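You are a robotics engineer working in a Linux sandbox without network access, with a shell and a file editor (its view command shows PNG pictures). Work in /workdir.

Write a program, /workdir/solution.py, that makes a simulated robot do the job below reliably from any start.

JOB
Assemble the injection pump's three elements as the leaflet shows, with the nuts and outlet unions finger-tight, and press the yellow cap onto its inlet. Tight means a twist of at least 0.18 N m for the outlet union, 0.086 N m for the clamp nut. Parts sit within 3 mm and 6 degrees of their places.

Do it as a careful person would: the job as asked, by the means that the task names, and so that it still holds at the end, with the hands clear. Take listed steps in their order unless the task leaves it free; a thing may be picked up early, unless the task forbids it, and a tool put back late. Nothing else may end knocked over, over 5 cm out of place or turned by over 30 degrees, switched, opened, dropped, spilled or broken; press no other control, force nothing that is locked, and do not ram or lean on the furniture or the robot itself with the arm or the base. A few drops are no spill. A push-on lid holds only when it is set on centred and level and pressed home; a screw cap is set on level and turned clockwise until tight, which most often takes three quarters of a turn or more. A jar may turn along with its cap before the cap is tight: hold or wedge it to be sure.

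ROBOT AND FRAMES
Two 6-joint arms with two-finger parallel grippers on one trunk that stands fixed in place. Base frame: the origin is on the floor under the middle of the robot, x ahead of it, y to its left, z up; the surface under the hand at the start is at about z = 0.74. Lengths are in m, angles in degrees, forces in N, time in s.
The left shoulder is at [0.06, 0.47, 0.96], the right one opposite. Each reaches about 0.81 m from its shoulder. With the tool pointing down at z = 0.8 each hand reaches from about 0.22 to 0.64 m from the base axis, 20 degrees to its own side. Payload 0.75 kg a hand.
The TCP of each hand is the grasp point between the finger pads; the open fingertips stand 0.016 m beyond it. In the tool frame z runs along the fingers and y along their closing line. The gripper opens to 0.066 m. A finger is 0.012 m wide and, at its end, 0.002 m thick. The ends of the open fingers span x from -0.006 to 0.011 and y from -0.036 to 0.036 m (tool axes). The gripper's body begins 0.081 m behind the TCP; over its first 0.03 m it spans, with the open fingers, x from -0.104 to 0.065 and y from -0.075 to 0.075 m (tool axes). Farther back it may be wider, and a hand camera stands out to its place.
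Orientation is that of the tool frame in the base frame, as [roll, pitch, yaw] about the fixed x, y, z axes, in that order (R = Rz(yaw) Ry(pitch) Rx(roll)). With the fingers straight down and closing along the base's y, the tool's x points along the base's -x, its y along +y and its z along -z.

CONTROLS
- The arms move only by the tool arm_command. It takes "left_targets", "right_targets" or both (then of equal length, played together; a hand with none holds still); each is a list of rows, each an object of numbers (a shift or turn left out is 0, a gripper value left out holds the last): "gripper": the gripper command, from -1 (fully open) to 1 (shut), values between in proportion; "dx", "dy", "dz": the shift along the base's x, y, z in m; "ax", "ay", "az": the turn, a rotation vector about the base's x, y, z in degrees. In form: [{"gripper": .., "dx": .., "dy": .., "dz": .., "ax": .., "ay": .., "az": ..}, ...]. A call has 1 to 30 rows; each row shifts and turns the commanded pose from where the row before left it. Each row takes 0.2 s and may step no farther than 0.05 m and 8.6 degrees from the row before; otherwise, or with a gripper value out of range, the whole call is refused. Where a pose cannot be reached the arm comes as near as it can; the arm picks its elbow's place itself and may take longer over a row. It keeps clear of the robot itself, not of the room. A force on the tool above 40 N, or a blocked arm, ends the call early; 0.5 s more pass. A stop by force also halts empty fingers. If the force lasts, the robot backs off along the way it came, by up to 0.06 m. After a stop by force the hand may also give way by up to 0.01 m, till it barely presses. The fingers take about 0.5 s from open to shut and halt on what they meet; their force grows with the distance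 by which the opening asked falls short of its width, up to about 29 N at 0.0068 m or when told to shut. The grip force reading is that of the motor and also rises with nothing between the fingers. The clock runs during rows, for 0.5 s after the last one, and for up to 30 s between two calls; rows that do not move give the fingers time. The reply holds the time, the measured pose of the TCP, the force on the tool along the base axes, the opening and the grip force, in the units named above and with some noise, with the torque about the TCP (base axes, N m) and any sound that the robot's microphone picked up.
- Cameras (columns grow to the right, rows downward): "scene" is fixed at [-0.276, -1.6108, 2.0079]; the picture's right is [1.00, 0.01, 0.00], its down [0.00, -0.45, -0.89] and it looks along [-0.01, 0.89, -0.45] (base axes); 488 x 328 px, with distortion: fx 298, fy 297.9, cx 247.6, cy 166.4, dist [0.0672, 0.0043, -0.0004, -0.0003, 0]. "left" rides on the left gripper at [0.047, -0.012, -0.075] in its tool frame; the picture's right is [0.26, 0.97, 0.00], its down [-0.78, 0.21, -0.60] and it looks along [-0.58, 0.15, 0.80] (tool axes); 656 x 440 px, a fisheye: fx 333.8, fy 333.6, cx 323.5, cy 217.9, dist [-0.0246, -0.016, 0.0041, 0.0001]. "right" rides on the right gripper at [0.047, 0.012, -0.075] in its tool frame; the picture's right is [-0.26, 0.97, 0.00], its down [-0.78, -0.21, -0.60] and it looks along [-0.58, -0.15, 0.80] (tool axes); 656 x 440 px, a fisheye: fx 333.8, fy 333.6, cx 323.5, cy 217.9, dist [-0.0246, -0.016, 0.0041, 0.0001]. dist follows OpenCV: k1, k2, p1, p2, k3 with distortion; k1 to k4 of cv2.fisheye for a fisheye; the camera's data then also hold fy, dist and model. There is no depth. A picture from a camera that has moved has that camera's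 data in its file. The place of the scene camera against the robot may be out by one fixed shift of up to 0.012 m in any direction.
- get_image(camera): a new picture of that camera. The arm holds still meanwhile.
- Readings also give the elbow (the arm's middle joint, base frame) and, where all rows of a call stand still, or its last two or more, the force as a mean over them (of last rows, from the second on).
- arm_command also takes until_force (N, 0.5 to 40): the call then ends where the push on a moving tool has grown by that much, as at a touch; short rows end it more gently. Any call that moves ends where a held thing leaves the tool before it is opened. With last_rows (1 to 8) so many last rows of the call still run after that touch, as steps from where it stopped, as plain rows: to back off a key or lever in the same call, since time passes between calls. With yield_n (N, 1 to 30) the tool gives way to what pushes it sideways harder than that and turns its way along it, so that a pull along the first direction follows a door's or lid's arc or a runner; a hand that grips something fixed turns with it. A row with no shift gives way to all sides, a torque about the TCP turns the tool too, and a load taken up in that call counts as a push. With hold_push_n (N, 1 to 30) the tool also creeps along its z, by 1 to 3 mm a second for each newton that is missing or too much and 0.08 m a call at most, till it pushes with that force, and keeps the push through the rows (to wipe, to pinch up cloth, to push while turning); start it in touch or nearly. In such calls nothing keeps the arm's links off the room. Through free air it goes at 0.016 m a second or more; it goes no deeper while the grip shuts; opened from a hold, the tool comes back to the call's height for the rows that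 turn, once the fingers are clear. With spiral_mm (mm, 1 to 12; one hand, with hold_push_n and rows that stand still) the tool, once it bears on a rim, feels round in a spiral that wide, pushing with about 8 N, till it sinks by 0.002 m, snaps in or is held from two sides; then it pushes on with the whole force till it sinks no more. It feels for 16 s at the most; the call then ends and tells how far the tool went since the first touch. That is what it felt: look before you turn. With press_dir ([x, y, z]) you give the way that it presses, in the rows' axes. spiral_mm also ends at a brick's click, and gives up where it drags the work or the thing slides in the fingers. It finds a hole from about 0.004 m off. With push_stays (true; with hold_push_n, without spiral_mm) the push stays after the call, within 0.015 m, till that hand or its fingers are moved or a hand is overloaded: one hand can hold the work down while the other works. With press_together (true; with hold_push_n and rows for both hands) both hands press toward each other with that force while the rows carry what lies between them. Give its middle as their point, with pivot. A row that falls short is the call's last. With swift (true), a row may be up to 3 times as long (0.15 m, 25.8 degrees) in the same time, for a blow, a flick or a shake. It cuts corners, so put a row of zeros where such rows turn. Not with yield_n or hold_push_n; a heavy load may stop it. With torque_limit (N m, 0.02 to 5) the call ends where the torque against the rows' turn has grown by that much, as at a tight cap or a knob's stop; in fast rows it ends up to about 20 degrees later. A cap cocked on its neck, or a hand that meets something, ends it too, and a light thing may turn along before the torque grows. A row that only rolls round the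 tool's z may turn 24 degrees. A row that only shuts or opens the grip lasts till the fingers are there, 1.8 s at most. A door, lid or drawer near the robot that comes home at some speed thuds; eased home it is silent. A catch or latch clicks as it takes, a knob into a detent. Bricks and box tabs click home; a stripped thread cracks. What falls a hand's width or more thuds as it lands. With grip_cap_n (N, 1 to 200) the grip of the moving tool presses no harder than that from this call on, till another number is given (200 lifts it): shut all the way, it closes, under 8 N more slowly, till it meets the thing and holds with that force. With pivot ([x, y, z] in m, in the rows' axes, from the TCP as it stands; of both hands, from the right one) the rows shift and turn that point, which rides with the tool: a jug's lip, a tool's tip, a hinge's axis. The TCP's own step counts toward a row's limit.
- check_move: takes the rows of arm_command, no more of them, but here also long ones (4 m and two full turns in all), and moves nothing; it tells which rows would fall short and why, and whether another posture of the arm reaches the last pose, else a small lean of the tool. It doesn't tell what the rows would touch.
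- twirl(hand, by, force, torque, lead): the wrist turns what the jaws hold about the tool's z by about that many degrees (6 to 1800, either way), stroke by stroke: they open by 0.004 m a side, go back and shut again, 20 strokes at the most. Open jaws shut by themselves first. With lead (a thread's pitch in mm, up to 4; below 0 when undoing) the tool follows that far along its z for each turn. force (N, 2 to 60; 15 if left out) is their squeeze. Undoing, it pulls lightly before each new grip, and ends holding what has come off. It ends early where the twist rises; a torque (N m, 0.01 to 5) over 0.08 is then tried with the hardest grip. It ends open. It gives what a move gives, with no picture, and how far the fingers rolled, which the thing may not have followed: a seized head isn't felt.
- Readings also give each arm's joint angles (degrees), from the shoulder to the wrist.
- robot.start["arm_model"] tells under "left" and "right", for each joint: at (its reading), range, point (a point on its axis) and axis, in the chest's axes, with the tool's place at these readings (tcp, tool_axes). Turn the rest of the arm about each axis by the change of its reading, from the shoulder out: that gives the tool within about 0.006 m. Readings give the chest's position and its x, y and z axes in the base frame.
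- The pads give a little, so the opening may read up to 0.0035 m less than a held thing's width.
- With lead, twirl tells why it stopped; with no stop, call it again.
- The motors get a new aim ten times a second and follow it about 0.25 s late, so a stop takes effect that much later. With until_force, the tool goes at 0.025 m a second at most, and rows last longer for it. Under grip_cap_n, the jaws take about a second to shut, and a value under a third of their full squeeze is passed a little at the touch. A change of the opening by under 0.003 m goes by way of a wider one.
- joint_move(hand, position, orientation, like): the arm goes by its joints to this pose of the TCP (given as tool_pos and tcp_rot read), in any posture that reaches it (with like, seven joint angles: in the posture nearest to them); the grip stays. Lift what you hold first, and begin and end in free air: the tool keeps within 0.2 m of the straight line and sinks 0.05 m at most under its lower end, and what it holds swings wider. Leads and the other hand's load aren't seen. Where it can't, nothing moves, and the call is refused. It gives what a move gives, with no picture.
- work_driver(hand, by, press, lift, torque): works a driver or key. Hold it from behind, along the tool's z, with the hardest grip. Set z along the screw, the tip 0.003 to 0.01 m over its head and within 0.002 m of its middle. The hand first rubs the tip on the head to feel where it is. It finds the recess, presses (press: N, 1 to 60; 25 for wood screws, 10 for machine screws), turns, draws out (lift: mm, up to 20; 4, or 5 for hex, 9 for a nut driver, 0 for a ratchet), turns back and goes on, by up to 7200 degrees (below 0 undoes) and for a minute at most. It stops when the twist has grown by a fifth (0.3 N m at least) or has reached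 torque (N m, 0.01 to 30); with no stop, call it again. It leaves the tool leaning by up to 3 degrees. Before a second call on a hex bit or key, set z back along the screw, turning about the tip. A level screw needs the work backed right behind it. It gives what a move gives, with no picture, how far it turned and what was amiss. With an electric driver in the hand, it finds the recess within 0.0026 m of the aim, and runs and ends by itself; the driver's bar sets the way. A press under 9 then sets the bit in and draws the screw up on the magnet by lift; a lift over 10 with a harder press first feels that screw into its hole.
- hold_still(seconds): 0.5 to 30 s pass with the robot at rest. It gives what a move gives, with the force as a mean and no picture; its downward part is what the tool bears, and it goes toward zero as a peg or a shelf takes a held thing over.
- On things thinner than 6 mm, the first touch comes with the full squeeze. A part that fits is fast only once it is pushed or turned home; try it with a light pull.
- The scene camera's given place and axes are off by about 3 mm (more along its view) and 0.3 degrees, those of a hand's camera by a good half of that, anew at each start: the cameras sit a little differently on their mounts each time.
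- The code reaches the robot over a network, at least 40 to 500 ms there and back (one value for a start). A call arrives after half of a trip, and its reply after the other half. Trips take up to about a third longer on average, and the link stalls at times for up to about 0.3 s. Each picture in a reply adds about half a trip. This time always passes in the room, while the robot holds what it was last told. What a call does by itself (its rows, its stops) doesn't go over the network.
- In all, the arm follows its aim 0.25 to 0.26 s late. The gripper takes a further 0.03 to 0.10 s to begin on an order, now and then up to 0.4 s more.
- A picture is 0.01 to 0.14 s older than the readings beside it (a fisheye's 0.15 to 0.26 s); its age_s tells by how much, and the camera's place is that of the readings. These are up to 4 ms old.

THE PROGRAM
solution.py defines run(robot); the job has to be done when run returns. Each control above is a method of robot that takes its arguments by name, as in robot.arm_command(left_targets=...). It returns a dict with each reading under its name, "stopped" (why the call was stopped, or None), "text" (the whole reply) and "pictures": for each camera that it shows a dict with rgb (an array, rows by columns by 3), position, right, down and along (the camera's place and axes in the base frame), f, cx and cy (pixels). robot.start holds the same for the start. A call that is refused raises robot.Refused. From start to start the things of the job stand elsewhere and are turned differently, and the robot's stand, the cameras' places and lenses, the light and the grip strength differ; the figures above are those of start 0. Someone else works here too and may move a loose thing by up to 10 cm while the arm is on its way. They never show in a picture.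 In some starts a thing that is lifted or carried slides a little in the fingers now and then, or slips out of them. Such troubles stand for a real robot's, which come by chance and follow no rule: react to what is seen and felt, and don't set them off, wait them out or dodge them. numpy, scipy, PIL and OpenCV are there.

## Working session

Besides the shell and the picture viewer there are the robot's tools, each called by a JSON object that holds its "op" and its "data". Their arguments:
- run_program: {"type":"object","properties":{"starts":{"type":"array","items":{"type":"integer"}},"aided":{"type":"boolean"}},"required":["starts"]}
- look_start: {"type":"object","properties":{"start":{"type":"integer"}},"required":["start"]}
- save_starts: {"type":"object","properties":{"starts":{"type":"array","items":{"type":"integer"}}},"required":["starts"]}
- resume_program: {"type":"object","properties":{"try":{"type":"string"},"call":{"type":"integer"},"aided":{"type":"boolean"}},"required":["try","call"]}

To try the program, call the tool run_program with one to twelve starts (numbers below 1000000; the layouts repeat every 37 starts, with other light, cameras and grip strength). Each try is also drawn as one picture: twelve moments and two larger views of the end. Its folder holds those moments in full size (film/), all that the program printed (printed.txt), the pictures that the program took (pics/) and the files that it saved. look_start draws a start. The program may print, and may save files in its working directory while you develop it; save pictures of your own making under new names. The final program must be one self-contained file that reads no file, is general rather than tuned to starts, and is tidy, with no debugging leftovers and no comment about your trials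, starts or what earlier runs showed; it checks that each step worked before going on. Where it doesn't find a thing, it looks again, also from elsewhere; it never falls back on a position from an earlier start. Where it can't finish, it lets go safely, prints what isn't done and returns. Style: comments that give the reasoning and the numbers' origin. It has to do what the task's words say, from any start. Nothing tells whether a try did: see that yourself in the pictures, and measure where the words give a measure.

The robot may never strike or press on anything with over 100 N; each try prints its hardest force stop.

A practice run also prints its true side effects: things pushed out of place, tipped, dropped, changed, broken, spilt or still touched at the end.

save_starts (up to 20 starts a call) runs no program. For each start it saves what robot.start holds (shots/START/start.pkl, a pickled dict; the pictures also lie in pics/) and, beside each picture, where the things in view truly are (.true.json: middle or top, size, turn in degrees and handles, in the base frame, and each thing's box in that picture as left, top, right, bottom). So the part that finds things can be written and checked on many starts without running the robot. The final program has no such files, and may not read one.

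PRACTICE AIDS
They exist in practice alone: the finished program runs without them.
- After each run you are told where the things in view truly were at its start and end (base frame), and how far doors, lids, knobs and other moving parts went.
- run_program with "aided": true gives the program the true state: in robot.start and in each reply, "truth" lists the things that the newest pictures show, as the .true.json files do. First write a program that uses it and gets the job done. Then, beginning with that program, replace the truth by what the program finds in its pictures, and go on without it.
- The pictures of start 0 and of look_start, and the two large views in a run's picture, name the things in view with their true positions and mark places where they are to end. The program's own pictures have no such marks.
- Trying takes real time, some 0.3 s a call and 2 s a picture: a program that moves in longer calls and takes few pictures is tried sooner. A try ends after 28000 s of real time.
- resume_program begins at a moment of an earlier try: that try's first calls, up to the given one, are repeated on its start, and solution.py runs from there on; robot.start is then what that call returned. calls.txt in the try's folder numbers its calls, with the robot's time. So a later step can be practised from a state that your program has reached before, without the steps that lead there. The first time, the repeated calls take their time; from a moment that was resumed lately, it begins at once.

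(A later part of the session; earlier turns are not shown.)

```bash
cd /workdir; cat src/60_handle.py
```

```text
# ---------------------------------------------------------------- picking a part up and putting it in

class Place:
    """Where a part belongs, in the pump's frame. Given in mm, kept in m.

    entry: the height above its home at which it can first touch something.
    stop: the height at which it is let go, or at which its thread takes.
    twist: the torque in N m that counts as tight."""

    def __init__(self, kind, x, y, z, entry, stop, pitch=0, twist=0):
        self.kind, self.pose = kind, pose(np.array([x, y, z]) * MM)
        self.entry, self.stop, self.pitch, self.twist = entry * MM, stop * MM, pitch * MM, twist
        self.name = kind.name + (' at y = %d mm' % y if kind.count > 1 else '')

    def is_home(self, placed):
        """Whether a part with this pose is well within the 3 mm and 6 degrees that the task allows."""
        return (np.linalg.norm(placed[:3, 3] - self.pose[:3, 3]) < 2.8 * MM and tilt_of(placed) < 5 * DEG
                and abs(wrap(yaw_of(placed), np.pi)) * self.kind.keyed < 5 * DEG)


class Hands(Planner):
    """The moves that handle one part."""

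    def inspect(self, view, part):
        """Measure a loose part anew from close up. Since it was last seen, it may have been moved."""
        kind = part.kind
        starts = [start @ spun(angle) for angle in kind.turns for start in around(part.pose, 3.5 * MM)]
        fit = best_fit([view], kind.shape, starts, part.prior(), self.bodies(part))
        note('inspect', gap(fit.pose, part.pose) * U6, fit.match, fit.count, Truth(view, kind, fit.pose, self))
        if not fit.sure(0.45, 15):
            self.loose.remove(part)
            self.refuted.append(part)
            raise Trouble('the %s is no longer where it was' % kind.name)
        for rack in self.layout:
            rack.pose = fit.pose if rack.pose is part.pose else rack.pose
        part.pose = fit.pose

    def fetch(self, plan):
        """Pick a part up. Gives the plan for the rest of its way."""
        arm, part, kind = self.use(plan.arm.hand), plan.part, plan.part.kind
        note('fetch', arm.hand, kind.name, plan.merit, np.arccos(-plan.grip[2, 2]) / DEG, heading_of(plan.goal @ plan.grip) / DEG, tilt_of(part.pose) / DEG, tilt_of(plan.goal) / DEG)
        self.focus = part.middle
        self.misses.append((arm, part.pose @ plan.grip))        # until the jaws have the part
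        self.travel(arm, backed(part.pose @ plan.grip, STAND_OFF), plan.width + SPARE)
        self.inspect(arm.look(), part)
        tool = part.pose @ plan.grip
        arm.glide(lifted(tool, 1 * MM), 7 * MM)
        arm.hone(tool, PAD, 1.2 * MM, 1.5 * MM)
        arm.rest()
        arm.jaws(0)
        note('closed', arm.width / MM, gap(arm.tool, tool) * U6)
        self.loose.remove(part)
        if not 0.5 < arm.width / plan.width < 1.5:
            self.refuted.append(part)
            raise Trouble('the jaws did not close on the %s as they should' % kind.name)
        self.misses.pop()
        # The jaws have centred it, and turned a hexagon to lie flat on them.
        held = inverse(arm.tool) @ part.pose
        held[1, 3] -= apply(held, apply(plan.grip, PAD))[1]
        turned = spun(wrap(heading_of(plan.grip), STROKE) * (kind.period == STROKE and plan.width == kind.width))
        arm.held = Part(kind, held @ turned)
        arm.glide(lifted(arm.tool, 40 * MM), 4 * MM)
        self.in_hand(arm, arm.look())
        return plan._replace(goal=plan.goal @ turned)

    def in_hand(self, arm, view):
        """Measure the held part. It can slide down between the pads; a heavy one can do so far, and swing."""
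        kind, expected = arm.held.kind, arm.tool @ arm.held.pose
        across, pad = arm.tool[:3, 1], apply(arm.tool, PAD)
        ahead = np.cross(across, UP) / np.linalg.norm(np.cross(across, UP))
        axes = np.c_[ahead, across, np.cross(ahead, across)]
        prior = about(np.diag(1 / np.array([1 * MM, 0.25 * MM, 1.5 * MM, 1 * DEG, 2 * DEG, 2 * DEG]) ** 2),
                      axes, pad - expected[:3, 3])

        def starts(slides, swings=(0,), spins=(0,)):
            return [pose(pad + axes[:, 2] * slide * MM, turn(across * swing * DEG)) @ pose(-pad) @ expected @ spun(spin)
                    for spin in spins for swing in swings for slide in slides]

        whole = View(view.picture, view.camera)     # the part lies in front of the fingers
        fit = best_fit([whole], kind.shape, starts((0, -2, 2, -4, 4, -6, -8)), prior)
        if fit.match < 0.5 and kind.mass > 0.1:
            wider = (starts(range(-10, -24, -2)) + starts((0, -3), spins=kind.turns[1:])
                     + starts((0, -3, -6), swings=sorted(range(-30, 31, 4), key=abs)))
            fit = best_fit([whole], kind.shape, wider, prior, fit=fit)
        note('in hand', gap(fit.pose, expected) * U6, fit.match, fit.count, Truth(view, kind, fit.pose, self))
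        if fit.sure(0.38, 15):
            arm.held.pose = inverse(arm.tool) @ fit.pose
        return whole

    def carry(self, arm, tool):
        """Take the held part to a pose over the pump.

        A barrel or union would bounce far, so it goes low and by the open front, where it stays within reach."""
        front = pose(-0.125 * self.pump[:3, 3] * (1 - UP) / np.linalg.norm(self.pump[:2, 3])) @ tool
        drops = np.arange((front @ arm.held.pose)[2, 3] - TABLE - 45 * MM, 0, -15 * MM)
        for porch in (lifted(front, -drop) for drop in drops if arm.held.kind in (BARREL, UNION)):
            if all(map(comfortable, map(arm.joints_for, (porch, front)))) and self.room_along(arm, [porch], arm.width) > 20 * MM:
                self.travel(arm, porch)
                self.travel(arm, front)
                break
        self.travel(arm, tool)

    def pump_in(self, view, part):
        """The pump's pose as this picture has it, which cancels what is left of the arm's errors here."""
        fit = Fit([view], self.assembly, self.pump, firm(1.5 * MM, 0.15 * DEG), [(part.kind.shape, part.pose)],
                  reaches=(6, 4, 3, 2))
        note('pump', gap(fit.pose, self.pump) * U6, fit.match, fit.count)
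        return fit.pose if fit.sure(0.4, 60) else self.pump

    def peer(self, arm, place, swing):
        """A picture of a place from some way off, from a direction swung out to the arm's side."""
        middle = apply(self.pump @ place.pose, (place.kind.height + place.entry / 2) * UP)
        heading = bearing(arm.hand, middle) - MIRROR[arm.hand] * swing
        return self.pictures(arm, [facing(middle, heading, 35 * DEG, 0, 0.235)])[0]

    def gauge(self, arm, place, both):
        """Measure the held part, and give the pump's pose as this arm has to go by it.

        One camera tells depth poorly, so the other one may be asked as well. The plate needs that one
        alone, as it hides the pump from the hand that holds it."""
        kind, pump, views = place.kind, self.pump, []
        view = arm.look()
        whole = self.in_hand(arm, view)
        held = Part(kind, arm.tool @ arm.held.pose)
        if kind is not PLATE:
            pump, views = self.pump_in(view, held), [whole]
        if both or kind is PLATE:
            view = self.peer(self.other(arm), place, 15 * DEG)
            self.use(arm.hand)
            view.camera = pump @ inverse(self.pump_in(view, held)) @ view.camera
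            for hull in finger_hulls(arm.width):
                view.cover(apply(inverse(view.camera) @ arm.tool, hull), 1)
            fit = best_fit(views + [view], kind.shape, around(held.pose, 2.5 * MM, (0, 1, 2)), firm(2 * MM, 1 * DEG),
                           [(self.assembly, pump)])
            note('watched', gap(fit.pose, held.pose) * U6, fit.match, fit.count)
            if fit.sure(0.4, 40):
                arm.held.pose = inverse(arm.tool) @ fit.pose
        return pump

    def set_down(self, arm, goal):
        """Put the held part on the table or its rack. One put on its side may roll, and is looked for again."""
        part = Part(arm.held.kind, goal)
        self.focus = part.middle
        self.travel(arm, lifted(goal, 30 * MM) @ inverse(arm.held.pose))
        self.in_hand(arm, arm.look())
        tool = goal @ inverse(arm.held.pose)
        arm.glide(lifted(tool, 6 * MM), 6 * MM)
        arm.hone(lifted(tool, 5 * MM), PAD, 1.5 * MM, 3 * MM)
        arm.glide(lifted(tool, -2.5 * MM), 3 * MM)
        placed = arm.tool @ arm.held.pose
        note('down', gap(placed, goal) * U6)
        self.let_go(arm)
        if part.stands:
            self.loose.append(Part(part.kind, pose([*placed[:2, 3], goal[2, 3]], rot_z(yaw_of(placed)))))

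    def let_go(self, arm):
        arm.rest()
        arm.held = None
        arm.jaws(min(arm.width + SPARE, FULL_OPENING))
        arm.glide(backed(arm.tool, STAND_OFF))

    def sink(self, arm, place, home):
        """Go down in stages, so that a part caught on a rim bears a few newtons only, and rub it free."""
        def height():
            return (arm.tool @ arm.held.pose)[2, 3] - home[2, 3]

        def tool(level):
            return lifted(home, level) @ inverse(arm.held.pose)

        arm.hone(tool(place.entry + 4 * MM), arm.held.pose[:3, 3], 0.6 * MM, 2 * MM, place.kind.radius * place.kind.keyed)
        radii, goal, lowest = [1 * MM, 1.7 * MM, 2.4 * MM], place.entry + 1 * MM, place.stop - 2 * MM
        while goal > lowest:
            goal = max(goal - 11 * MM, lowest)
            arm.glide(tool(goal), 2.5 * MM)
            note('  at', goal / MM, gap(arm.tool @ arm.held.pose, home)[:5] * U6[:5])
            while height() > goal + 4.5 * MM:
                if not radii:
                    return False
                self.rub(arm, tool(max(goal - 1 * MM, height() - 6 * MM)), radii.pop(0))
                arm.glide(tool(goal - 1 * MM), 2.5 * MM)
                note('  rubbed', gap(arm.tool @ arm.held.pose, home)[:5] * U6[:5])
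        return True

    def rub(self, arm, tool, radius):
        """Move the held part round in a small circle, turning it a little to and fro."""
        foot = pose(apply(tool, arm.held.pose[:3, 3]))
        twist = min(radius / arm.held.kind.radius, 3 * DEG) * arm.held.kind.keyed
        moves = [pose(radius * rot_z(a)[:, 0], rot_z(twist * np.sin(2.5 * a))) for a in np.arange(12) * 45 * DEG]
        arm.follow(arm.path_for(foot @ move @ inverse(foot) @ tool for move in moves))

    def locate(self, view, place):
        """The best fit of the part anywhere between its entry and its home, with its pose in the pump's frame."""
        kind = place.kind
        pump = self.pump_in(view, Part(kind, self.pump @ place.pose))
        starts = [pump @ lifted(place.pose, height) @ spun(yaw) for height in np.arange(0, place.entry + 2 * MM, 2.5 * MM)
                  for yaw in kind.turns if height < 10 * MM or not (yaw and kind.keyed)]
        fit = best_fit([view], kind.shape, starts, firm([1 * MM, 1 * MM, 1.5 * MM], 2 * DEG, 8 * DEG),
                       [(self.assembly, pump)])
        note('locate', gap(inverse(pump) @ fit.pose, place.pose) * U6, fit.match, fit.count, Truth(view, kind, fit.pose, self))
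        fit.pose = inverse(pump) @ fit.pose
        return fit

    def swing(self, arm, placed, grip, first, last):
        """Joint angles that carry a grip round its part's axis, from one angle to another."""
        rows = 2 + int(abs(last - first) / (14 * DEG))
        shares = (eased(rows) + np.linspace(0, 1, rows + 1)[1:]) / 2
        return arm.path_for(placed @ spun(first + share * (last - first)) @ grip for share in shares)

    def run_down(self, plan, place, height, first):
        """Turn a nut or union down its thread, flat by flat. Tells whether it came tight.

        height: about how far it has to go. first: the angle at which the jaws now meet its flats.
        The arm leans too far to use its roll joint, so the whole hand swings round the thread. When the
        part stops, its corners force the jaws apart, which takes the full grip times the length of a flat:
        0.2 N m for the nut and 0.4 N m for the union, twice what is asked. For the last strokes the hand
        goes in thirds, so as to stop at the first sign of that."""
        arm, kind, last, lift = plan.arm, place.kind, -STROKE / 2, 0
        for _ in range(int(6 * height / place.pitch) + 20):
            placed, careful = lifted(plan.goal, max(height, 0) + lift), height < place.pitch / 2
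            arm.rest()
            back = self.swing(arm, placed, plan.grip, wrap(heading_of(arm.tool) - heading_of(placed @ plan.grip)), first)
            on = [] if careful else self.swing(arm, placed, plan.grip, first, last)
            # The jaws take three rows to open clear of the corners, and three to shut.
            arm.play([arm.aim] + arm.aims_for(back + back[-1:] * 3 + on),
                     [kind.width + 11 * MM] * (len(back) + 3) + [0] * (len(on) + 1), swift=True)
            width, high = arm.width, apply(arm.tool, PAD)[2] - apply(placed @ plan.grip, PAD)[2] + lift
            note('~', height / MM, arm.width / MM, arm.reply[arm.hand + '_torque'][2], high / MM, lift / MM, Truth(arm, kind, plan.goal, self))
            if not 0.85 < width / kind.width < 1.25:
                return False        # the jaws are not on the hexagon
            angles = np.linspace(first, last, 2 + int((first - last) / (21 * DEG)))
            for before, after in zip(angles, angles[1:]) if careful else ():
                arm.follow(self.swing(arm, placed, plan.grip, before, after))
                torque = arm.reply[arm.hand + '_torque'][2]
                note('   ~', arm.width / MM, torque)
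                # While the part turns freely, the width keeps within 0.3 mm and friction reads as under 0.2 N m.
                if arm.width > width + 0.45 * MM or torque > 0.2 + 1.2 * place.twist:
                    return True
                if arm.width < 0.85 * kind.width:
                    break
                width = min(width, arm.width)
            height -= place.pitch * (first - last) / (2 * np.pi)
            first, lift = STROKE / 2, np.clip(lift - 0.5 * high, -4 * MM, 4 * MM)
        return False
```

```bash
cd /workdir; cat src/50_bench.py src/42_search.py
```

```text
# ---------------------------------------------------------------- the bench: what stands where, and ways between

def room(points, bodies, enough, floor=TABLE):
    """Per set of points (last axes: points, xyz), the distance to the table or the nearest body, up to enough."""
    flat = points.reshape(-1, 3)
    least = np.minimum(points[..., 2] - floor, enough).ravel()
    low, high = flat.min(0), flat.max(0)
    for prisms, placed in bodies:
        axis = placed[:3, 2]
        for prism in prisms:
            if isinstance(prism, Mark):
                continue
            middle = apply(placed, [*prism.at, (prism.low + prism.high) / 2])
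            reach = (prism.high - prism.low) / 2 * np.abs(axis) + prism.extent * np.sqrt(1.0001 - axis ** 2) + enough
            if np.all((low - reach < middle) & (middle < high + reach)):
                near = np.flatnonzero(flat[:, 2] < middle[2] + reach[2])
                near = near[np.all(np.abs(flat[near] - middle) < reach, axis=1)]
                least[near] = np.minimum(least[near], prism.distance(apply(inverse(placed), flat[near])))
    return least.reshape(points.shape[:-1]).min(-1)


def comfortable(q, slack=0):
    """Whether a posture keeps off the joint stops, the straight elbow and the straight wrist."""
    return q is not None and bool(np.all((q + slack > np.radians([-160, -95, 33, -165, 12, -165]))
                                         & (q - slack < np.radians([160, 67, 170, 165, 120, 165]))))


def bulges(arm, midway):
    """Joint angles to add halfway along a swing, from the lowest arc to the highest.

    A held part goes round things on the robot's side rather than over them, so that it would not fall far."""
    inward = -rot_z(bearing(arm.hand, forward(arm.hand, midway)[:3, 3]))[:, 0]
    tuck = np.r_[0, np.linalg.lstsq(jacobian(arm.hand, midway)[:3, 1:3], inward, rcond=None)[0], 0, 0, 0]
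    ways = [0] + [way for way in np.array([50, 100, 150]) * MM if arm.held and comfortable(midway + way * tuck)]
    return [way * tuck - rise * DEG * np.eye(6)[1] for rise in (0, 2, 4, 7, 10, 15, 21, 28) for way in ways]


def facing(target, heading, lean, roll, distance):
    """A tool pose from which the camera sees the target just below the fingertips."""
    axes = leaning(heading, lean) @ rot_z(roll)
    return pose(target - axes @ (distance * rot_y(-18 * DEG)[:, 2] + [0.047, 0, -0.075]), axes)


class Bench:
    """What the robot knows of the table, and moves that keep clear of it all."""

    def __init__(self, robot):
        self.arms = {hand: Arm(robot, hand) for hand in HANDS}
        self.calibration = Calibration(self.arms.values())
        self.loose = []
        self.layout = []                # the parts as they were laid out, which tells where their holders are
        self.first_views = []           # the table as it was before the work
        self.unfound = {}               # what the last hunt left missing
        self.refuted = []               # parts that a search gave, but that a close look did not find
        self.misses = []                # grips that failed: arm and tool pose
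        self.built = {}                 # per place on the pump, the part there with its pose in the pump's frame
        self.assembly = PUMP            # the pump with these, as one shape
        self.focus = np.array([0.5, 0, TABLE])      # where the work last was, and a search begins

    @property
    def pump(self):
        return self.calibration.pump

    def record(self, place, part):
        """Note the part at a place, or None. Only those that fit snugly give edges to go by."""
        self.built = {where: what for where, what in {**self.built, place: part}.items() if what}
        self.assembly = PUMP + [prism.moved(each.pose, plain=each.kind not in (BARREL, SEAT))
                                for each in self.built.values() for prism in each.kind.shape]

    def bodies(self, but=None):
        return ([(TRUNK, np.eye(4))] + ([] if self.pump is None else [(self.assembly, self.pump)])
                + [(part.kind.holder, part.pose) for part in self.layout]
                + [(part.kind.shape, part.pose) for part in self.loose if part is not but])

    def room_along(self, arm, tools, opening):
        points = gripper_points(round(opening, 3))
        if arm.held:
            points = np.vstack([points, apply(arm.held.pose, arm.held.kind.points)])
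        return room(np.array([apply(tool, points) for tool in tools]), self.bodies(), 30 * MM)

    def use(self, hand):
        """The arm of this hand, once the other one is out of its way."""
        self.park(self.other(self.arms[hand]))
        return self.arms[hand]

    def other(self, arm):
        return self.arms[HANDS[arm.hand == 'left']]

    def park(self, arm):
        if not arm.parked:
            self.travel(arm, pose(SHOULDER[arm.hand] * [0, 0.9, 0] + [0.28, 0, TABLE + 0.29], leaning(0, 0)))
            arm.parked = True

    def travel(self, arm, tool, opening=None):
        """Swing to a pose by the joints, in as low an arc as clears everything."""
        goal, start, arcs = arm.path_for([tool])[0], arm.q, []
        for bulge in bulges(arm, (start + goal) / 2):
            sweep = np.abs(goal - start).max() + 2 * np.abs(bulge).max()
            share = eased(int(sweep / ((4.5 if arm.held else 6) * DEG)) + 4)[:, None]
            across = share ** 2 * (3 - 2 * share) if bulge.any() else share
            path = start + across * (goal - start) + np.sin(np.pi * share) * bulge
            tools = [arm.tool_at(q, arm.errors) for q in np.vstack([start, path])]
            free = self.room_along(arm, tools, max(arm.width, opening or 0))
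            places = np.array([each[:3, 3] for each in tools])
            # 25 mm of room for the arm's lag, except near the ends, where it moves slowly.
            needed = np.minimum.reduce([free[end] - 2 * MM + 0.2 * np.linalg.norm(places - places[end], axis=1)
                                        for end in (0, -1)])
            arcs.append(((free - np.minimum(needed, 25 * MM)).min(), path))
            if arcs[-1][0] >= 0:
                break
        spare, path = max(arcs, key=lambda arc: arc[0])
        higher = lifted(arm.tool, 50 * MM)
        if spare < 0 and higher[2, 3] < TABLE + 0.2 and comfortable(arm.joints_for(higher)):
            arm.glide(higher)
            return self.travel(arm, tool, opening)
        note('travel short of room', spare / MM) if spare < 0 else None
        note('carried', np.array([apply(arm.tool_at(q, arm.errors), arm.held.pose[:3, 3]) for q in path[np.linspace(0, len(path) - 1, 7).astype(int)]]).T.ravel() / MM) if arm.held else None
        arm.opening, arm.trim = arm.opening if opening is None else opening, np.zeros(6)
        arm.follow(path)

    def survey_poses(self, hand, shifted=False):
        """Views from 0.2 m over the arm's side of the table: high enough for the tallest thing."""
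        side = -MIRROR[hand]
        spots = [(0.38, 0.22, 0), (0.38, 0.39, 0), (0.48, 0.39, 5), (0.58, 0.39, 12), (0.58, 0.22, 15), (0.48, 0.21, 5)]
        if shifted:
            spots = [(0.33, 0.08, 0), (0.33, 0.3, 0), (0.42, 0.49, 0), (0.56, 0.48, 10), (0.62, 0.31, 20), (0.52, 0.3, 5)]
        return [pose([x, side * y, TABLE + 0.21], leaning(0, lean * DEG)) for x, y, lean in spots]

    def pictures(self, arm, tools):
        views = []
        for tool in tools:
            self.travel(arm, tool, FULL_OPENING)
            views.append(arm.look())
        return views

    def sight_pump(self, arm, view):
        """Calibrate on one more picture of the bare pump."""
        view.camera = arm.tool_at(view.q, arm.errors) @ arm.mount
        fit = spot_pump(view, self.pump)
        if fit:
            self.calibration.add(arm, view, fit)
            self.calibration.solve(afresh=True)
        return bool(fit)

    def calibrate(self, hand):
        """Survey one side of the table and calibrate that arm on the pump. Gives the survey's views."""
        arm, side = self.use(hand), -MIRROR[hand]
        views = self.pictures(arm, self.survey_poses(hand))
        if not arm.measure_mount(views):
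            views += self.pictures(arm, self.survey_poses(hand, shifted=True))
            arm.measure_mount(views)
        views += self.pictures(arm, [pose([0.38, 0.07 * side, TABLE + 0.23], leaning(0, 0))])
        for x, y, heading in ((0.47, 0.1, -15), (0.4, 0.05, -30), (0.5, 0.25, -10), (0.45, -0.02, -45)):
            if self.pump is None:
                tool = pose([x, y * side, TABLE + 0.28], leaning(heading * side * DEG, 27 * DEG))
                self.sight_pump(arm, self.pictures(arm, [tool])[0])
        if self.pump is None:
            raise Trouble('the pump was not found')
        # Widely different wrist postures tell the joints' offsets apart.
        middle, missed, seen = self.pump[:3, 3], [], 0
        for swing, lean, roll in ((0, 35, -35), (28, 44, 0), (-18, 46, -10), (-25, 38, 30), (15, 38, 30), (10, 42, -20)):
            tool = facing(middle, bearing(hand, middle) + side * swing * DEG, lean * DEG, side * roll * DEG, 0.215)
            if seen < 4 and comfortable(arm.joints_for(tool)):
                missed += self.pictures(arm, [tool])
                # A picture that gave nothing may do so now that the camera's pose is known better.
                left = [view for view in missed[::-1] if not self.sight_pump(arm, view)]
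                seen, missed = seen + len(missed) - len(left), left
        if seen < 3:
            raise Trouble('the %s arm could not be calibrated on the pump' % hand)
        return views

    def survey(self):
        views = {hand: self.calibrate(hand) for hand in HANDS}
        for hand, arm in self.arms.items():
            for view in views[hand]:
                view.camera = arm.tool_at(view.q, arm.errors) @ arm.mount
        self.search(views['left'] + views['right'], 0)
        self.hunt()
        self.first_views = views['left'] + views['right']

    def missing(self):
        """Per kind, how many parts are unaccounted for."""
        known = [*self.loose, *self.built.values(), *(arm.held for arm in self.arms.values() if arm.held)]
        counts = {kind: kind.count - sum(part.kind is kind for part in known) for kind in KINDS}
        return {kind: count for kind, count in counts.items() if count > 0}

    def doubt(self, part):
        """What speaks against a find: a close look refuted it, or its edges were there from the first."""
        def among(parts):
            return sum(old.kind is part.kind and np.linalg.norm(old.middle - part.middle) < 8 * MM for old in parts)

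        views = [] if among(self.layout) else nearest(self.first_views, part.middle)
        before = Fit(views, part.kind.shape, part.pose, part.prior(), [(PUMP_BODY, self.pump)], reaches=(3, 2)).match
        # Some parts look much the same either way up, and far more often they are upright.
        return 0.15 * among(self.refuted) + max(before - 0.2, 0) + 0.1 * (tilt_of(part.pose) > 135 * DEG)

    def gone(self, part, views):
        """Whether the views show that a part has left its spot. In place it matches by 0.5 or more."""
        near = [view for view in nearest(views, part.middle) if np.linalg.norm(view.camera[:3, 3] - part.middle) < 0.4]
        fit = Fit(near, part.kind.shape, part.pose, part.prior(), self.bodies(part), reaches=(4, 3, 2))
        return fit.count >= 30 and fit.match < 0.4

    def search(self, views, least):
        """Take note of the missing parts that these views show at least so convincingly.

        At first all are as they were laid out; later they may have fallen."""
        scan = Scan(views, self.pump)
        # What falls may knock others aside.
        self.loose = [part for part in self.loose if not self.gone(part, views)]
        for part in self.loose:
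            scan.claim(part)
        for kind, count in self.missing().items():
            found = [(rating - self.doubt(part), part, laid_out) for rating, part, laid_out
                     in scan.candidates(kind, kind.stances if self.first_views else kind.stances[:1], count)]
            for rating, part, laid_out in sorted(found, key=lambda entry: -entry[0]):
                note('  candidate', kind.name, rating, self.doubt(part), part.middle / MM, tilt_of(part.pose) / DEG, Truth(views, kind, part.pose, self)) if least else None
                if rating > least and kind in self.missing() and scan.claim(part, kind.holder * laid_out):
                    note('found', kind.name, rating, part.middle / MM) if least else None
                    self.loose.append(part)
                    self.layout += [Part(kind, part.pose)] * laid_out

    def hunt(self):
        """Look for what is missing in ever more pictures, beginning where the work last was.

        Until the whole table has been seen, only a clear find counts."""
        posts = [(hand, tool) for hand in HANDS for tool in self.survey_poses(hand) + self.survey_poses(hand, True)]
        posts.sort(key=lambda post: np.linalg.norm(post[1][:2, 3] - self.focus[:2] + [0.04, 0]))
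        views = []
        for batch, least in ((posts[:4], 0.6), (posts[4:12], 0.55), (posts[12:], 0.42)):
            if self.missing():
                for hand, tool in sorted(batch, key=lambda post: post[0]):
                    views += self.pictures(self.use(hand), [tool])
                self.search(views, least)
        self.unfound = self.missing()

# ---------------------------------------------------------------- finding the parts

WAYS = 8        # edge directions told apart


def edge_maps(view):
    """Per edge direction, how clearly (in per cent) such an edge runs through or next to each pixel."""
    dx, dy = (cv2.Sobel(view.smooth, -1, *order, scale=1 / 8) for order in ((1, 0), (0, 1)))
    xx, xy, yy = (dx * dx).mean(2), (dx * dy).mean(2), (dy * dy).mean(2)
    maps = []
    for angle in np.arange(WAYS) * np.pi / WAYS:
        across = xx * np.sin(angle) ** 2 - xy * np.sin(2 * angle) + yy * np.cos(angle) ** 2
        maps.append(cv2.GaussianBlur(np.float32((across / (xx + yy + 3.0 ** 2)) ** 3), (0, 0), 0.7))
    # Clutter answers in all directions at once, which must not count.
    return np.int8(np.rint(100 * (np.array(maps) - np.mean(maps, 0))))


def edge_evidence(view, maps, pixels, runs):
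    """Summed answer of the edge maps at these edge points, and how many of them are in sight."""
    column, row = np.moveaxis(np.clip(np.rint(pixels).astype(int), 0, np.array(maps.shape[:0:-1]) - 1), -1, 0)
    way = np.rint(np.arctan2(runs[..., 1], runs[..., 0]) * WAYS / np.pi).astype(int) % WAYS
    shown = view.clear[row, column]
    return np.array([(maps[way, row, column] * shown).sum(-1) / 100, shown.sum(-1)]) / pixels.shape[-2]


@functools.lru_cache(None)
def outline(kind, laid_out, slope):
    """Edges of a part taken as round, about its middle, seen from this slope to its end faces."""
    middle, way = kind.height / 2 * UP, rot_y(-slope)[:, 0]
    points, tangents = visible_edges(kind.sign + kind.holder * laid_out, middle + 0.25 * way, 3 * MM)
    return points - middle, tangents, (points - middle) @ way


def round_evidence(view, maps, kind, laid_out, middles, axis):
    """Evidence for a part with its middle at each of these points and its axis this way."""
    back = view.camera[:3, 3] - middles
    distance, toward = np.linalg.norm(back, axis=1), back - np.outer(back @ axis, axis)
    toward /= np.linalg.norm(toward, axis=1)[:, None] + 1e-9
    anchors = view.project(middles)
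    scale = np.stack([view.project(middles + MM * way) - anchors
                      for way in (toward, np.cross(axis, toward), axis)], 1) / MM
    slopes = np.rint(np.arcsin(back @ axis / distance) / (8 * DEG)) * 8 * DEG
    evidence = np.zeros((2, len(middles)))
    for slope in np.unique(slopes):
        chosen = slopes == slope
        points, tangents, nearer = outline(kind, laid_out, slope)
        offsets = points @ scale[chosen] / (1 - nearer / distance[chosen, None])[..., None]
        evidence[:, chosen] = edge_evidence(view, maps, anchors[chosen, None] + offsets, tangents @ scale[chosen])
    return evidence


class Part:
    def __init__(self, kind, placed):
        self.kind, self.pose = kind, placed

    @property
    def middle(self):
        return apply(self.pose, self.kind.height / 2 * UP)

    @property
    def stands(self):
        return tilt_of(self.pose) < 10 * DEG

    def prior(self):
        """What is known of its pose when it has just been spotted."""
        if self.stands:
            return firm([3 * MM, 3 * MM, 1 * MM], 0.2 * DEG, 6 * DEG)
        return about(firm([3 * MM, 3 * MM, 1.5 * MM], 4 * DEG, 6 * DEG), np.eye(3), self.middle - self.pose[:3, 3])


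class Scan:
    """A search of the table in a set of views."""

    CELL = 2.5 * MM

    def __init__(self, views, pump, low=(0.26, -0.58), high=(0.78, 0.58)):
        self.views, self.maps = views, {view: edge_maps(view) for view in views}
        self.busy = {view: cv2.blur(np.uint8(maps.max(0)), (17, 17)) for view, maps in self.maps.items()}
        axes = [np.arange(a, b, self.CELL) for a, b in zip(low, high)]
        self.grid = np.stack(np.meshgrid(*axes, [TABLE], indexing='ij'), -1)[:, :, 0]
        self.others = [(PUMP_BODY, pump)]
        # A part may also have fallen onto the pump's base plate.
        self.grid[self.under(PUMP_BODY[:1], pump, 0), 2] += PUMP_BODY[0].high - PUMP_BODY[0].low
        self.free = ~self.under(PUMP_BODY[1:], pump)

    def under(self, prisms, placed, margin=5 * MM):
        """The cells that a body stands on or over."""
        cells = np.zeros(self.grid.shape[:2], bool)
        for prism in prisms:
            level = apply(placed, [*prism.at, (prism.low + prism.high) / 2]) * UP
            cells |= prism.distance(apply(inverse(placed), self.grid * (1 - UP) + level)) < margin
        return cells

    def claim(self, part, holder=()):
        """Keep a part's cells out of the further search. Tells whether it was not taken for another one."""
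        cell = np.rint((part.middle - self.grid[0, 0])[:2] / self.CELL).astype(int)
        free = self.free[tuple(np.clip(cell, 0, np.array(self.free.shape) - 1))]
        if free:
            self.free &= ~self.under([*part.kind.shape, *holder], part.pose)
        return free

    def sight(self, middles):
        """Per view, the weight of its say on each point, and whether it shows anything but table there."""
        weights, busy = np.zeros((2, len(self.views), len(middles)), np.float32)
        for k, view in enumerate(self.views):
            eye = view.camera[:3, 3]
            distance = np.linalg.norm(middles - eye, axis=1)
            near = np.flatnonzero(distance < 0.4)
            pixels = view.project(middles[near])
            weights[k, near] = view.shows(pixels) * (0.25 / distance[near]) ** 2
            busy[k, near] = view.sample(self.busy[view], pixels) > 6
            near = np.flatnonzero(busy[k] * weights[k])
            for prisms, placed in self.others:
                weights[k, near] *= ~hidden_by(prisms, placed, middles[near], eye)
        return weights, busy

    def guesses(self, kind, stance, count):
        """The poses in this stance that look most like the part, over all views, each with its score."""
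        laid_out, part = stance is kind.stances[0], Part(kind, stance)
        middles = self.grid[self.free] + part.middle * UP
        weights, busy = self.sight(middles)
        likely = np.flatnonzero((weights * busy).sum(0) > 0.5 * weights.sum(0))
        # On its side, turns that move its ends by a cell each.
        yaws = np.arange(0, 2 * np.pi, min(2 * self.CELL / kind.height, 15 * DEG)) if abs(stance[2, 2]) < 0.9 else [0]
        total = np.zeros((len(yaws), 2, len(likely)))
        for view, weight, shows in zip(self.views, weights[:, likely], busy[:, likely]):
            total[:, 1] += weight * (1 - shows)
            chosen = np.flatnonzero(weight * shows)
            for row, yaw in zip(total, yaws):
                row[:, chosen] += weight[chosen] * round_evidence(view, self.maps[view], kind, laid_out,
                                                                  middles[likely[chosen]], rot_z(yaw) @ stance[:3, 2])
        scores = total[:, 0] / (total[:, 1] + 0.5)
        score, cells = np.zeros(self.free.shape), tuple(np.argwhere(self.free)[likely].T)
        score[cells] = scores.max(0)
        peaks = np.flatnonzero(((score == cv2.dilate(score, np.ones((7, 7)))) & (score > 0.07))[cells])
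        peaks = sorted(peaks, key=lambda peak: -scores[:, peak].max())[:count]
        return [(scores[:, peak].max(), pose(middles[likely[peak]], rot_z(yaws[scores[:, peak].argmax()]))
                 @ pose(-part.middle) @ stance) for peak in peaks]

    def best_turn(self, views, kind, shape, placed):
        """The pose turned about the part's own axis so that it suits the edges in the views best."""
        def evidence(turned):
            total = np.zeros(2)
            for view in views:
                _, pixels, normals = edge_rows(view, shape, turned)
                if len(pixels):
                    total += edge_evidence(view, self.maps[view], pixels, normals[:, ::-1] * [1, -1]) * len(pixels)
            return total[0] / (total[1] + 20)

        turns = np.arange(0, max(kind.period, DEG), max(2.5 * MM / kind.radius, 2 * DEG))
        return max((placed @ spun(angle) for angle in turns), key=evidence)

    def candidates(self, kind, stances, count):
        """What may be parts of a kind in these stances, each with how convincing it is."""
        for stance in stances:
            shape = kind.shape + kind.holder * (stance is kind.stances[0])
            for score, placed in self.guesses(kind, stance, count + 5 * len(stances)):
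                part = Part(kind, placed)
                views = nearest(self.views, part.middle)
                if views and colour_suits(views, part):
                    fit = Fit(views, shape, self.best_turn(views[:2], kind, shape, placed), part.prior(),
                              self.others, reaches=(4, 3, 2))
                    if fit.sure(0.38, 15):
                        yield fit.match + score, Part(kind, fit.pose), stance is kind.stances[0]


def nearest(views, point):
    """The three views that show a point from closest."""
    return sorted((view for view in views if view.shows(view.project(point[None]))[0]),
                  key=lambda view: np.linalg.norm(view.camera[:3, 3] - point))[:3]


def tint(views, part):
    """Warmth (red against blue) and brightness of a part, as logarithms relative to the table."""
    kind = part.kind
    ring = along_ring((0, 0), 0.33 * kind.width, 0, 1)[0]
    points = apply(part.pose, np.vstack([ring + share * kind.height * UP for share in (0.6, 0.85)]))
    colours = [np.zeros((0, 3))]
    for view in views:
        pixels = view.project(points)
        colours.append(np.log((view.sample(view.smooth, pixels)[view.shows(pixels)] + 8) / (view.table_colour() + 8)))
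    red, green, blue = np.vstack(colours).T
    return (np.percentile(red - blue, 100 if kind is CAP else 50), np.median(green)) if len(red) else (np.nan, np.nan)


def colour_suits(views, part):
    values = tint(views, part)
    return bool(((part.kind.look[:, 0] < values) & (values < part.kind.look[:, 1])).all())
```

```bash
cd /workdir; cat src/30_arm.py src/26_models.py
```

```text
# ---------------------------------------------------------------- one arm and its camera

# The joints are springs with friction: a joint rests up to BAND to either side of its command plus its
# sag, and creeps toward the middle. Measured with small steps; the load is that of these three masses.
MASSES = (0.8, 0.9, 0.35)       # kg at the elbow, the wrist and the TCP
SAG = np.array([0, 0.156, 0.104, 0, 0.6, 0]) * DEG      # per N m
BAND = np.array([0.13, 0.12, 0.28, 0.11, 0.12, 0.15]) * DEG
BAND_GROWTH = np.array([0, 0.084, 0, 0, 0, 0]) * DEG    # per N m
EMPTY = 3 * MM                  # jaws nearer than this hold nothing


class Arm:
    """One arm: its readings, their calibration, and moves that make up for the joints' friction."""

    def __init__(self, robot, hand):
        self.robot, self.hand = robot, hand
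        self.errors = np.zeros(15)      # joint offsets, shift of the shoulder, twist of the gripper
        self.heard = ''                 # sounds since this was last cleared
        self.read(robot.start)
        self.aim = None                 # commanded joint angles, while they are known
        self.read_mount = inverse(forward(hand, self.q)) @ read_camera(robot.start['pictures'][hand])
        self.mount = self.read_mount    # the camera's true place on the gripper
        self.opening = FULL_OPENING     # as commanded
        self.trim = np.zeros(6)         # sag that the model misses in this posture, with this load
        self.held = None                # the part in the jaws, with its pose in the tool frame
        self.parked = False

    def read(self, reply):
        self.reply = reply
        self.heard += str(reply.get('heard', ''))
        self.q = read_joints(reply, self.hand)
        self.width = reply[self.hand + '_grip_width']

    def tool_at(self, q, errors):
        return pose(errors[6:9]) @ forward(self.hand, q + errors[:6]) @ nudge(np.eye(4), errors[9:])

    @property
    def tool(self):
        return self.tool_at(self.q, self.errors)

    def joints_for(self, tool):
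        """The readings at which the tool truly has this pose, or None beyond reach."""
        q = backward(self.hand, pose(-self.errors[6:9]) @ tool @ inverse(nudge(np.eye(4), self.errors[9:])))
        return None if q is None else q - self.errors[:6]

    def statics(self, q):
        """Per joint, the sag and the half width of the friction band in this posture."""
        def energy(angles):
            tool, elbow, wrist = chain(self.hand, angles)
            return 9.81 * (np.dot(MASSES, [elbow[2], wrist[2], tool[2, 3]]) + burden * apply(tool, centre)[2])

        burden, centre = (self.held.kind.mass, self.held.pose[:3, 3]) if self.held else (0, PAD)
        load = np.array([energy(q) - energy(q + d) for d in np.eye(6) * 1e-5]) / 1e-5
        return SAG * load + self.trim, BAND + BAND_GROWTH * np.abs(load)

    def look(self):
        # A picture is up to 0.26 s older than its readings, so the arm must have come to rest.
        self.rest()
        picture = self.robot.get_image(camera=self.hand)['pictures'][self.hand]
        # The arm may creep on after a move, and the picture's own data are the newest reading.
        self.q = refine_joints(self.hand, self.q, read_camera(picture) @ inverse(self.read_mount))
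        view = View(picture, self.tool @ self.mount)
        view.q = self.q
        self.mask_fingers(view)
        return view

    def mask_fingers(self, view):
        view.uncover()
        for hull in finger_hulls(self.width):
            view.cover(apply(inverse(self.mount), hull), 3)

    def measure_mount(self, views):
        """Find the camera's true place from the open fingers, which stay sharp in a blend of pictures."""
        blend = View(dict(views[0].picture, rgb=np.mean([view.rgb for view in views], 0)), self.read_mount)
        fits = [Fit([blend], finger_edges(FULL_OPENING), pose(shift), firm(2.5 * MM, 0.15 * DEG), centre=np.eye(4))
                for shift in itertools.product((-2.4 * MM, 0, 2.4 * MM), repeat=3)]
        best = max(fits, key=lambda fit: fit.match)
        self.mount = inverse(best.pose) @ self.read_mount
        for view in views:
            view.camera = self.tool_at(view.q, self.errors) @ self.mount
            self.mask_fingers(view)
        return best.match > 0.8

    def order(self, control, **arguments):
        """Make a call. It is trouble if the call is refused or cut short, or if the jaws lose their part."""
        self.aim, self.parked = None, False
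        try:
            self.read(control(**arguments))
        except self.robot.Refused as refusal:
            raise Trouble('a move was refused: %s' % refusal)
        # Jaws that slide off a tight nut end the call too, which is no trouble.
        if self.reply['stopped'] and 'left the tool' not in self.reply['stopped']:
            raise Trouble(self.reply['stopped'])
        self.check_hold()

    def check_hold(self):
        if self.held and (self.width < EMPTY or 'left the tool' in str(self.reply['stopped'])):
            raise Trouble('the %s slipped out' % self.held.kind.name)

    def jump(self, aim):
        """Command joint angles outright. Rows only add to the last command, which no reading gives."""
        tool = forward(self.hand, aim)
        angles = Rotation.from_matrix(tool[:3, :3]).as_euler('xyz', degrees=True)
        self.order(self.robot.joint_move, hand=self.hand, position=list(tool[:3, 3]), orientation=list(angles),
                   like=list(np.insert(aim / DEG, 2, 0.0)))
        self.aim = aim

    def rest(self):
        """Put each command in the middle of its band, so that the arm stays where it is."""
        try:
            self.jump(self.q - self.statics(self.q)[0])
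        except Trouble:
            # Against a joint's stop or a thing this can fail. The command is then at the readings, or near.
            self.aim = self.q
            self.check_hold()

    def play(self, aims, openings=None, **options):
        """Command these joint angles, one row each (split where a row would be too long)."""
        if self.aim is None:
            self.rest()
        rows, last, before = [], self.aim, forward(self.hand, self.aim)
        # Shift, turn, and any one joint's step: with a longer one the robot might take another posture.
        longest = np.array([40 * MM, 8.5 * DEG, 12 * DEG]) * [1, *[2.4 if options.get('swift') else 1] * 2]
        for aim, self.opening in zip(aims, openings or [self.opening] * len(aims)):
            whole = [*np.linalg.norm(gap(forward(self.hand, aim), before).reshape(2, 3), axis=1), np.abs(aim - last).max()]
            for last in np.linspace(last, aim, int((whole / longest).max()) + 2)[1:]:
                after = forward(self.hand, last)
                step = gap(after, before) * np.repeat([1, 1 / DEG], 3)
                rows.append(dict(zip(('dx', 'dy', 'dz', 'ax', 'ay', 'az'), map(float, step)),
                                 gripper=float(np.clip(1 - 2 * self.opening / FULL_OPENING, -1, 1))))
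                before = after
        for k in range(0, len(rows), 30):
            self.order(self.robot.arm_command, **{self.hand + '_targets': rows[k:k + 30]}, **options)
        # The robot shortens a command that it cannot reach, and it moves one that presses by itself.
        if not ('hold_push_n' in options or self.reply['stopped'] or any('out of reach' in key for key in self.reply)):
            self.aim = last

    def jaws(self, opening):
        if self.aim is None:
            self.rest()
        self.play([self.aim], [opening])

    def press(self, force):
        self.rest()
        self.play([self.aim] * 8, hold_push_n=force, press_dir=[0, 0, -1])

    def aims_for(self, path, slack=0.03 * DEG):
        """Commands for a run of joint angles: each joint's command leads it in the way it has to go."""
        aims, reached, way = [], self.q, np.zeros(6)
        for q in path:
            moving = np.abs(q - reached) > slack
            way, reached = np.where(moving, np.sign(q - reached), way), np.where(moving, q, reached)
            sag, band = self.statics(reached)
            aims.append(reached - sag + way * band)
        return aims

    def path_for(self, tools):
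        path = [self.joints_for(tool) for tool in tools]
        if any(q is None for q in path):
            raise Trouble('a pose is out of reach')
        return path

    def follow(self, path):
        self.play(self.aims_for(path))

    def glide(self, tool, step=10 * MM):
        """Move along a straight line to a pose, easing in and out."""
        here = self.tool
        whole = gap(tool, here)
        count = int(1.5 * max(np.linalg.norm(whole[:3]) / step, np.linalg.norm(whole[3:]) / (5 * DEG))) + 2
        self.follow(self.path_for(nudge(here, share * whole) for share in eased(count)))

    def steer(self, tool, point, tolerance):
        """Joint angles that bring a point of the tool to a pose nearby, moving as few joints as will do.

        The wrist's joints move the tool in finer steps than the others, at the price of a slight tilt."""
        here = self.tool @ pose(point)
        slope = np.array([gap(self.tool_at(self.q + d, self.errors) @ pose(point), here)
                          for d in np.eye(6) * 1e-5]).T / 1e-5 / tolerance[:, None]
        miss = gap(tool @ pose(point), here) / tolerance
        for joints in ([3, 4, 5], [0, 3, 4, 5], [1, 3, 4, 5], [2, 3, 4, 5], [0, 1, 3, 4, 5], [0, 2, 3, 4, 5]):
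            step = np.zeros(6)
            step[joints] = np.linalg.lstsq(slope[:, joints], miss, rcond=None)[0]
            if np.abs(slope @ step - miss).max() < 0.6 and np.abs(step).max() < 3 * DEG:
                return self.q + step
        return self.path_for([tool])[0]

    def hone(self, tool, point, aside, high, radius=0):
        """Bring a point of the tool, and what lies within a radius of it, to its place.

        Every move scatters by 0.5 mm, and a loaded arm may stick or overshoot by 5 mm, so it may take a few."""
        tolerance = np.r_[aside, aside, high, [min(1 * DEG, aside / (radius + MM))] * 3]
        for again in range(4):
            miss = gap(tool @ pose(point), self.tool @ pose(point))
            note('hone', miss * U6)
            if again and np.linalg.norm(miss[:3]) > (12 if self.held else 4.5) * MM:
                raise Trouble('the hand has met something')
            if np.linalg.norm([*miss[:2], miss[5] * radius]) < aside and abs(miss[2]) < high:
                return
            before, goal = self.q, self.steer(tool, point, tolerance)
            self.follow([goal])
            # Part of a miss comes back every time, so a part of it is allowed for from now on.
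            self.trim = self.trim + 0.4 * (self.q - goal) * (goal != before)



# ---------------------------------------------------------------- the gripper, the pump and its parts

FULL_OPENING = 66 * MM
PAD = np.array([3.5, 0, 13]) * MM       # the middle of the fingertips, where they pinch
TABLE = 0.74
PLAIN = dict(rims=(False, False), sides=False)      # in the way, but with no sharp edges to go by
TRUNK = [Prism(0, 1000, corners=oblong(370, 1400), **PLAIN)]    # check_move lets the gripper come no nearer


def finger_edges(width):
    """The two long edges and the end of each finger's inner face, in the tool frame."""
    edges = [[(9.2, 3.8, 12.3), (13.9, 13.8, -10.9)], [(-3.4, 0.4, 11.4), (-20.5, 5.1, -36.3)],
             [(1.4, -0.1, 16.4), (6.1, 0, 16.7)]]
    return [Mark((np.array(edge) + [0, width / MM / 2, 0]) * [1, side, 1]) for edge in edges for side in (-1, 1)]


def finger_hulls(width):
    """Convex pieces of both fingers in the tool frame, as the hand cameras show them."""
    blade = [(x, y, 14.7) for x in (-1.2, 8.7) for y in (0.3, 1.6)]
    blade += [(18.5, 5.5, -33), (18.5, 24.5, -33), (-22, 6.5, -42), (-22, 27, -42)]
    blade += [(x, y, -58) for x in (-27, 18) for y in (8.2, 27)]
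    knuckle = [(16.5 + 10 * np.cos(a), y, -48 + 10 * np.sin(a)) for a in np.arange(12) * np.pi / 6 for y in (7, 28)]
    root = list(itertools.product((-22, 20), (8.5, 29), (-56, -82)))
    return [(np.array(piece) * MM + [0, width / 2, 0]) * [1, side, 1]
            for piece in (blade, knuckle, root) for side in (-1, 1)]


@functools.lru_cache
def gripper_points(opening):
    """Points all over the gripper's edges in the tool frame, to test for room."""
    boxes = [((-22, 22), (-75, 75), (-103, -78)),       # rail
             ((35, 66), (-28, 28), (-105, -72)),        # hand camera, on either hand
             ((-125, -40), (-25, 25), (-145, -92)),     # housing on the other side
             ((-42, 25), (-30, 30), (-200, -103))]      # wrist
    hulls = finger_hulls(opening) + [np.array(list(itertools.product(*box))) * MM for box in boxes]
    points = np.vstack([np.linspace(a, b, int(np.linalg.norm(b - a) / (7 * MM)) + 2)
                        for hull in hulls for a, b in itertools.combinations(hull, 2)])
    cells = points / np.where(points[:, 2:] > -25 * MM, 3 * MM, 12 * MM)
    return points[np.unique(np.round(cells), axis=0, return_index=True)[1]]


# The pump's frame lies in the middle of its top face, with y along the row of elements.
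ELEMENTS = (-50, 0, 50)
STUDS = (-90, 90)
PUMP_HEIGHT = 124 * MM
INLET = (-58, 72)
PUMP_BODY = [Prism(-124, -114, corners=oblong(146, 306), at=(-5.5, -17.5), **PLAIN),
             *[Prism(-114, -108, 19, at=bolt, **PLAIN) for bolt in itertools.product((-65.5, 54.5), (-159, 123))],
             Prism(-116, -8, corners=oblong(70, 208), **PLAIN),
             Prism(-116, -42, corners=oblong(86, 208), **PLAIN),
             Prism(-116, -14, corners=oblong(88, 55), at=(0, -131.5), **PLAIN),
             Prism(-95, -55, corners=oblong(50, 40), at=(-60, -22), **PLAIN),
             Prism(-95, -50, corners=oblong(40, 40), at=(0, 124), **PLAIN)]
PUMP = [Prism(-20, 0, corners=oblong(63.1, 204.3, 5.3), holes=[(0, y, 25) for y in ELEMENTS],
              rims=(False, True), sides=False),
        *[Prism(0, 7.7, 17.7, at=(0, y)) for y in STUDS],
        *[Prism(7.7, 27.2, 7.6, at=(0, y)) for y in STUDS],
        *[Prism(0, 6, 5.8, at=(x, y), rims=(False, False)) for x in (-21, 21) for y in ELEMENTS],
        Mark([(-35.4, y, z) for y, z in ((47.5, -8.4), (-91.2, -8.4), (-91.2, -36.9), (47.5, -36.9), (47.5, -8.4))]),
        Mark([(-35.4, y, z) for y, z in ((13.1, -13.3), (-57.1, -13.3), (-57.1, -33.3), (13.1, -33.3), (13.1, -13.3))]),
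        Prism(-3, -2, 11.5, at=INLET, holes=[(0, 0, 5.5)], rims=(False, True), sides=False),
        Prism(-16.4, -3, 13.8, at=INLET, rims=(False, False)),
        Prism(-22, -16.4, corners=np.fliplr(hexagon(18.8))[::-1], at=INLET),
        Prism(-50, -22, 26, at=INLET, **PLAIN),
        *PUMP_BODY]


class Kind:
    """A kind of part: its shape, how it rests and where it is gripped. Given in mm and degrees.

    holds: heights above its foot at which the pads can hold it, each with its width there.
    look: ranges of its warmth and brightness, see tint.
    rest: the height of its foot above the table as it is laid out, upright and perhaps in a holder.
    falls: the tilts with which it can come to rest on the bare table, on its side first.
    period: the turn after which it looks the same; 0 if it is round.
    sign: what to look for while its turn is unknown."""

    def __init__(self, name, count, shape, holds, look, falls, rest=0, mass=0.02, period=0, holder=(), sign=None):
        self.name, self.count, self.shape, self.sign, self.holder = name, count, shape, sign or shape, list(holder)
        self.holds, self.look, self.mass, self.period = np.array(holds) * MM, np.array(look), mass, period * DEG
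        self.grip, self.width = self.holds[0]       # the hold by which it is fitted
        self.keyed = period == 180                  # whether its turn matters on the pump
        self.height = max(prism.high for prism in shape)
        # Turns from which to start fits, so that one is near enough. A long plate's turn is never in doubt.
        self.turns = wrap(np.arange(0, period * (self.height > 8 * MM) or 1, 20), period or 1) * DEG
        self.radius = max(prism.extent for prism in shape)
        self.points = np.vstack([points for prism in shape for z in (prism.low, prism.high)
                                 for points, _ in prism.rim(z, 4 * MM)])
        self.stances = [pose(rest * MM * UP)] + [self.stance(tilt * DEG) for tilt in falls]

    def stance(self, tilt):
        """Its pose when it rests on level zero with this tilt."""
        tilted = pose(axes=rot_x(tilt))
        return lifted(tilted, -apply(tilted, self.points)[:, 2].min())


TOP, LOW, BARE = dict(rims=(False, True)), dict(rims=(True, False)), dict(rims=(False, False))
BARREL = Kind('barrel', 3, [Prism(0, 35, 22, **BARE),
                            Prism(35, 43, corners=lozenge(32, 15, 21), holes=[(x, 0, 6.8) for x in (-21, 21)]),
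                            Prism(43, 60, 30, holes=[(0, 0, 22.4)], **TOP)],
              holds=[(54, 30), (8, 22)], look=((-1, 0.5), (-3, -0.25)), falls=(82, 0, 180), rest=6, mass=0.22, period=180,
              holder=[Prism(-6, 24, corners=oblong(45, 58), **PLAIN)],
              sign=[Prism(0, 35, 22, **LOW), Prism(35, 43, 32, **PLAIN), Prism(43, 60, 30, holes=[(0, 0, 22.4)], **TOP)])
PLATE = Kind('clamp plate', 1, [Prism(0, 6, corners=oblong(43.5, 203.5, 7.4),
                                      holes=[(0, y, 33.6) for y in ELEMENTS] + [(0, y, 11) for y in STUDS])],
             holds=[(0, 44)], look=((-1, 2), (-1, 1)), falls=(0,), rest=16, mass=0.3, period=180,
             holder=[Prism(-16, -1, corners=oblong(36, 160), **PLAIN)],
             sign=[Prism(0, 6, 60, holes=[(0, 0, 33.6)], **TOP)])
NUT = Kind('clamp nut', 2, [Prism(0, 1.9, 18.3), Prism(1.9, 10.6, corners=hexagon(13.5), holes=[(0, 0, 8.8)])],
           holds=[(10.6, 13.5), (1, 18)], look=((-0.2, 0.35), (-0.4, 0.5)), falls=(104, 180), period=60)
SEAT = Kind('valve seat', 3, [Prism(0.3, 5.7, 21.7), Prism(5.7, 21.8, 14.7, holes=[(0, 0, 9.7)])],
            holds=[(20, 15), (2, 22)], look=((-0.2, 0.35), (-0.4, 0.5)), falls=(102, 180))
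VALVE = Kind('delivery valve', 3, [Prism(1.2, 14.2, 6.9, **LOW), Prism(14.2, 21, 11.1), Prism(21, 26.3, 6.1, **TOP)],
             holds=[(20.5, 12)], look=((-0.2, 0.55), (-0.4, 1)), falls=(79, 0), rest=6,
             holder=[Prism(-6, 10, corners=oblong(28, 36), **PLAIN)])
SPRING = Kind('delivery spring', 3, [Prism(0.7, 17.3, 10.7, holes=[(0, 0, 10)])],
              holds=[(15.5, 12)], look=((-0.2, 0.9), (-2, -0.35)), falls=(90, 0), rest=6)
UNION = Kind('outlet union', 3, [Prism(0.4, 8.3, 21.8, **LOW), Prism(8.3, 29.8, corners=hexagon(26)),
                                 Prism(29.8, 42.1, 21.8), Prism(42.1, 57, 13.4, **BARE),
                                 Prism(57, 58, 11.6, holes=[(0, 0, 2.5)], sides=False, **TOP)],
             holds=[(27.5, 26), (38.5, 22), (52, 14), (14, 26)], look=((0.45, 3), (-0.5, 1)), falls=(90, 180),
             mass=0.14, period=60)
CAP = Kind('dust cap', 1, [Prism(0.4, 15.6, 19.9)], holds=[(10, 20), (6, 20)], look=((0.45, 3), (0.05, 1)),
           falls=(90, 180))
# In the order of search: what is found easily is kept out of the search for the rest.
KINDS = (BARREL, UNION, PLATE, CAP, SEAT, NUT, SPRING, VALVE)
```

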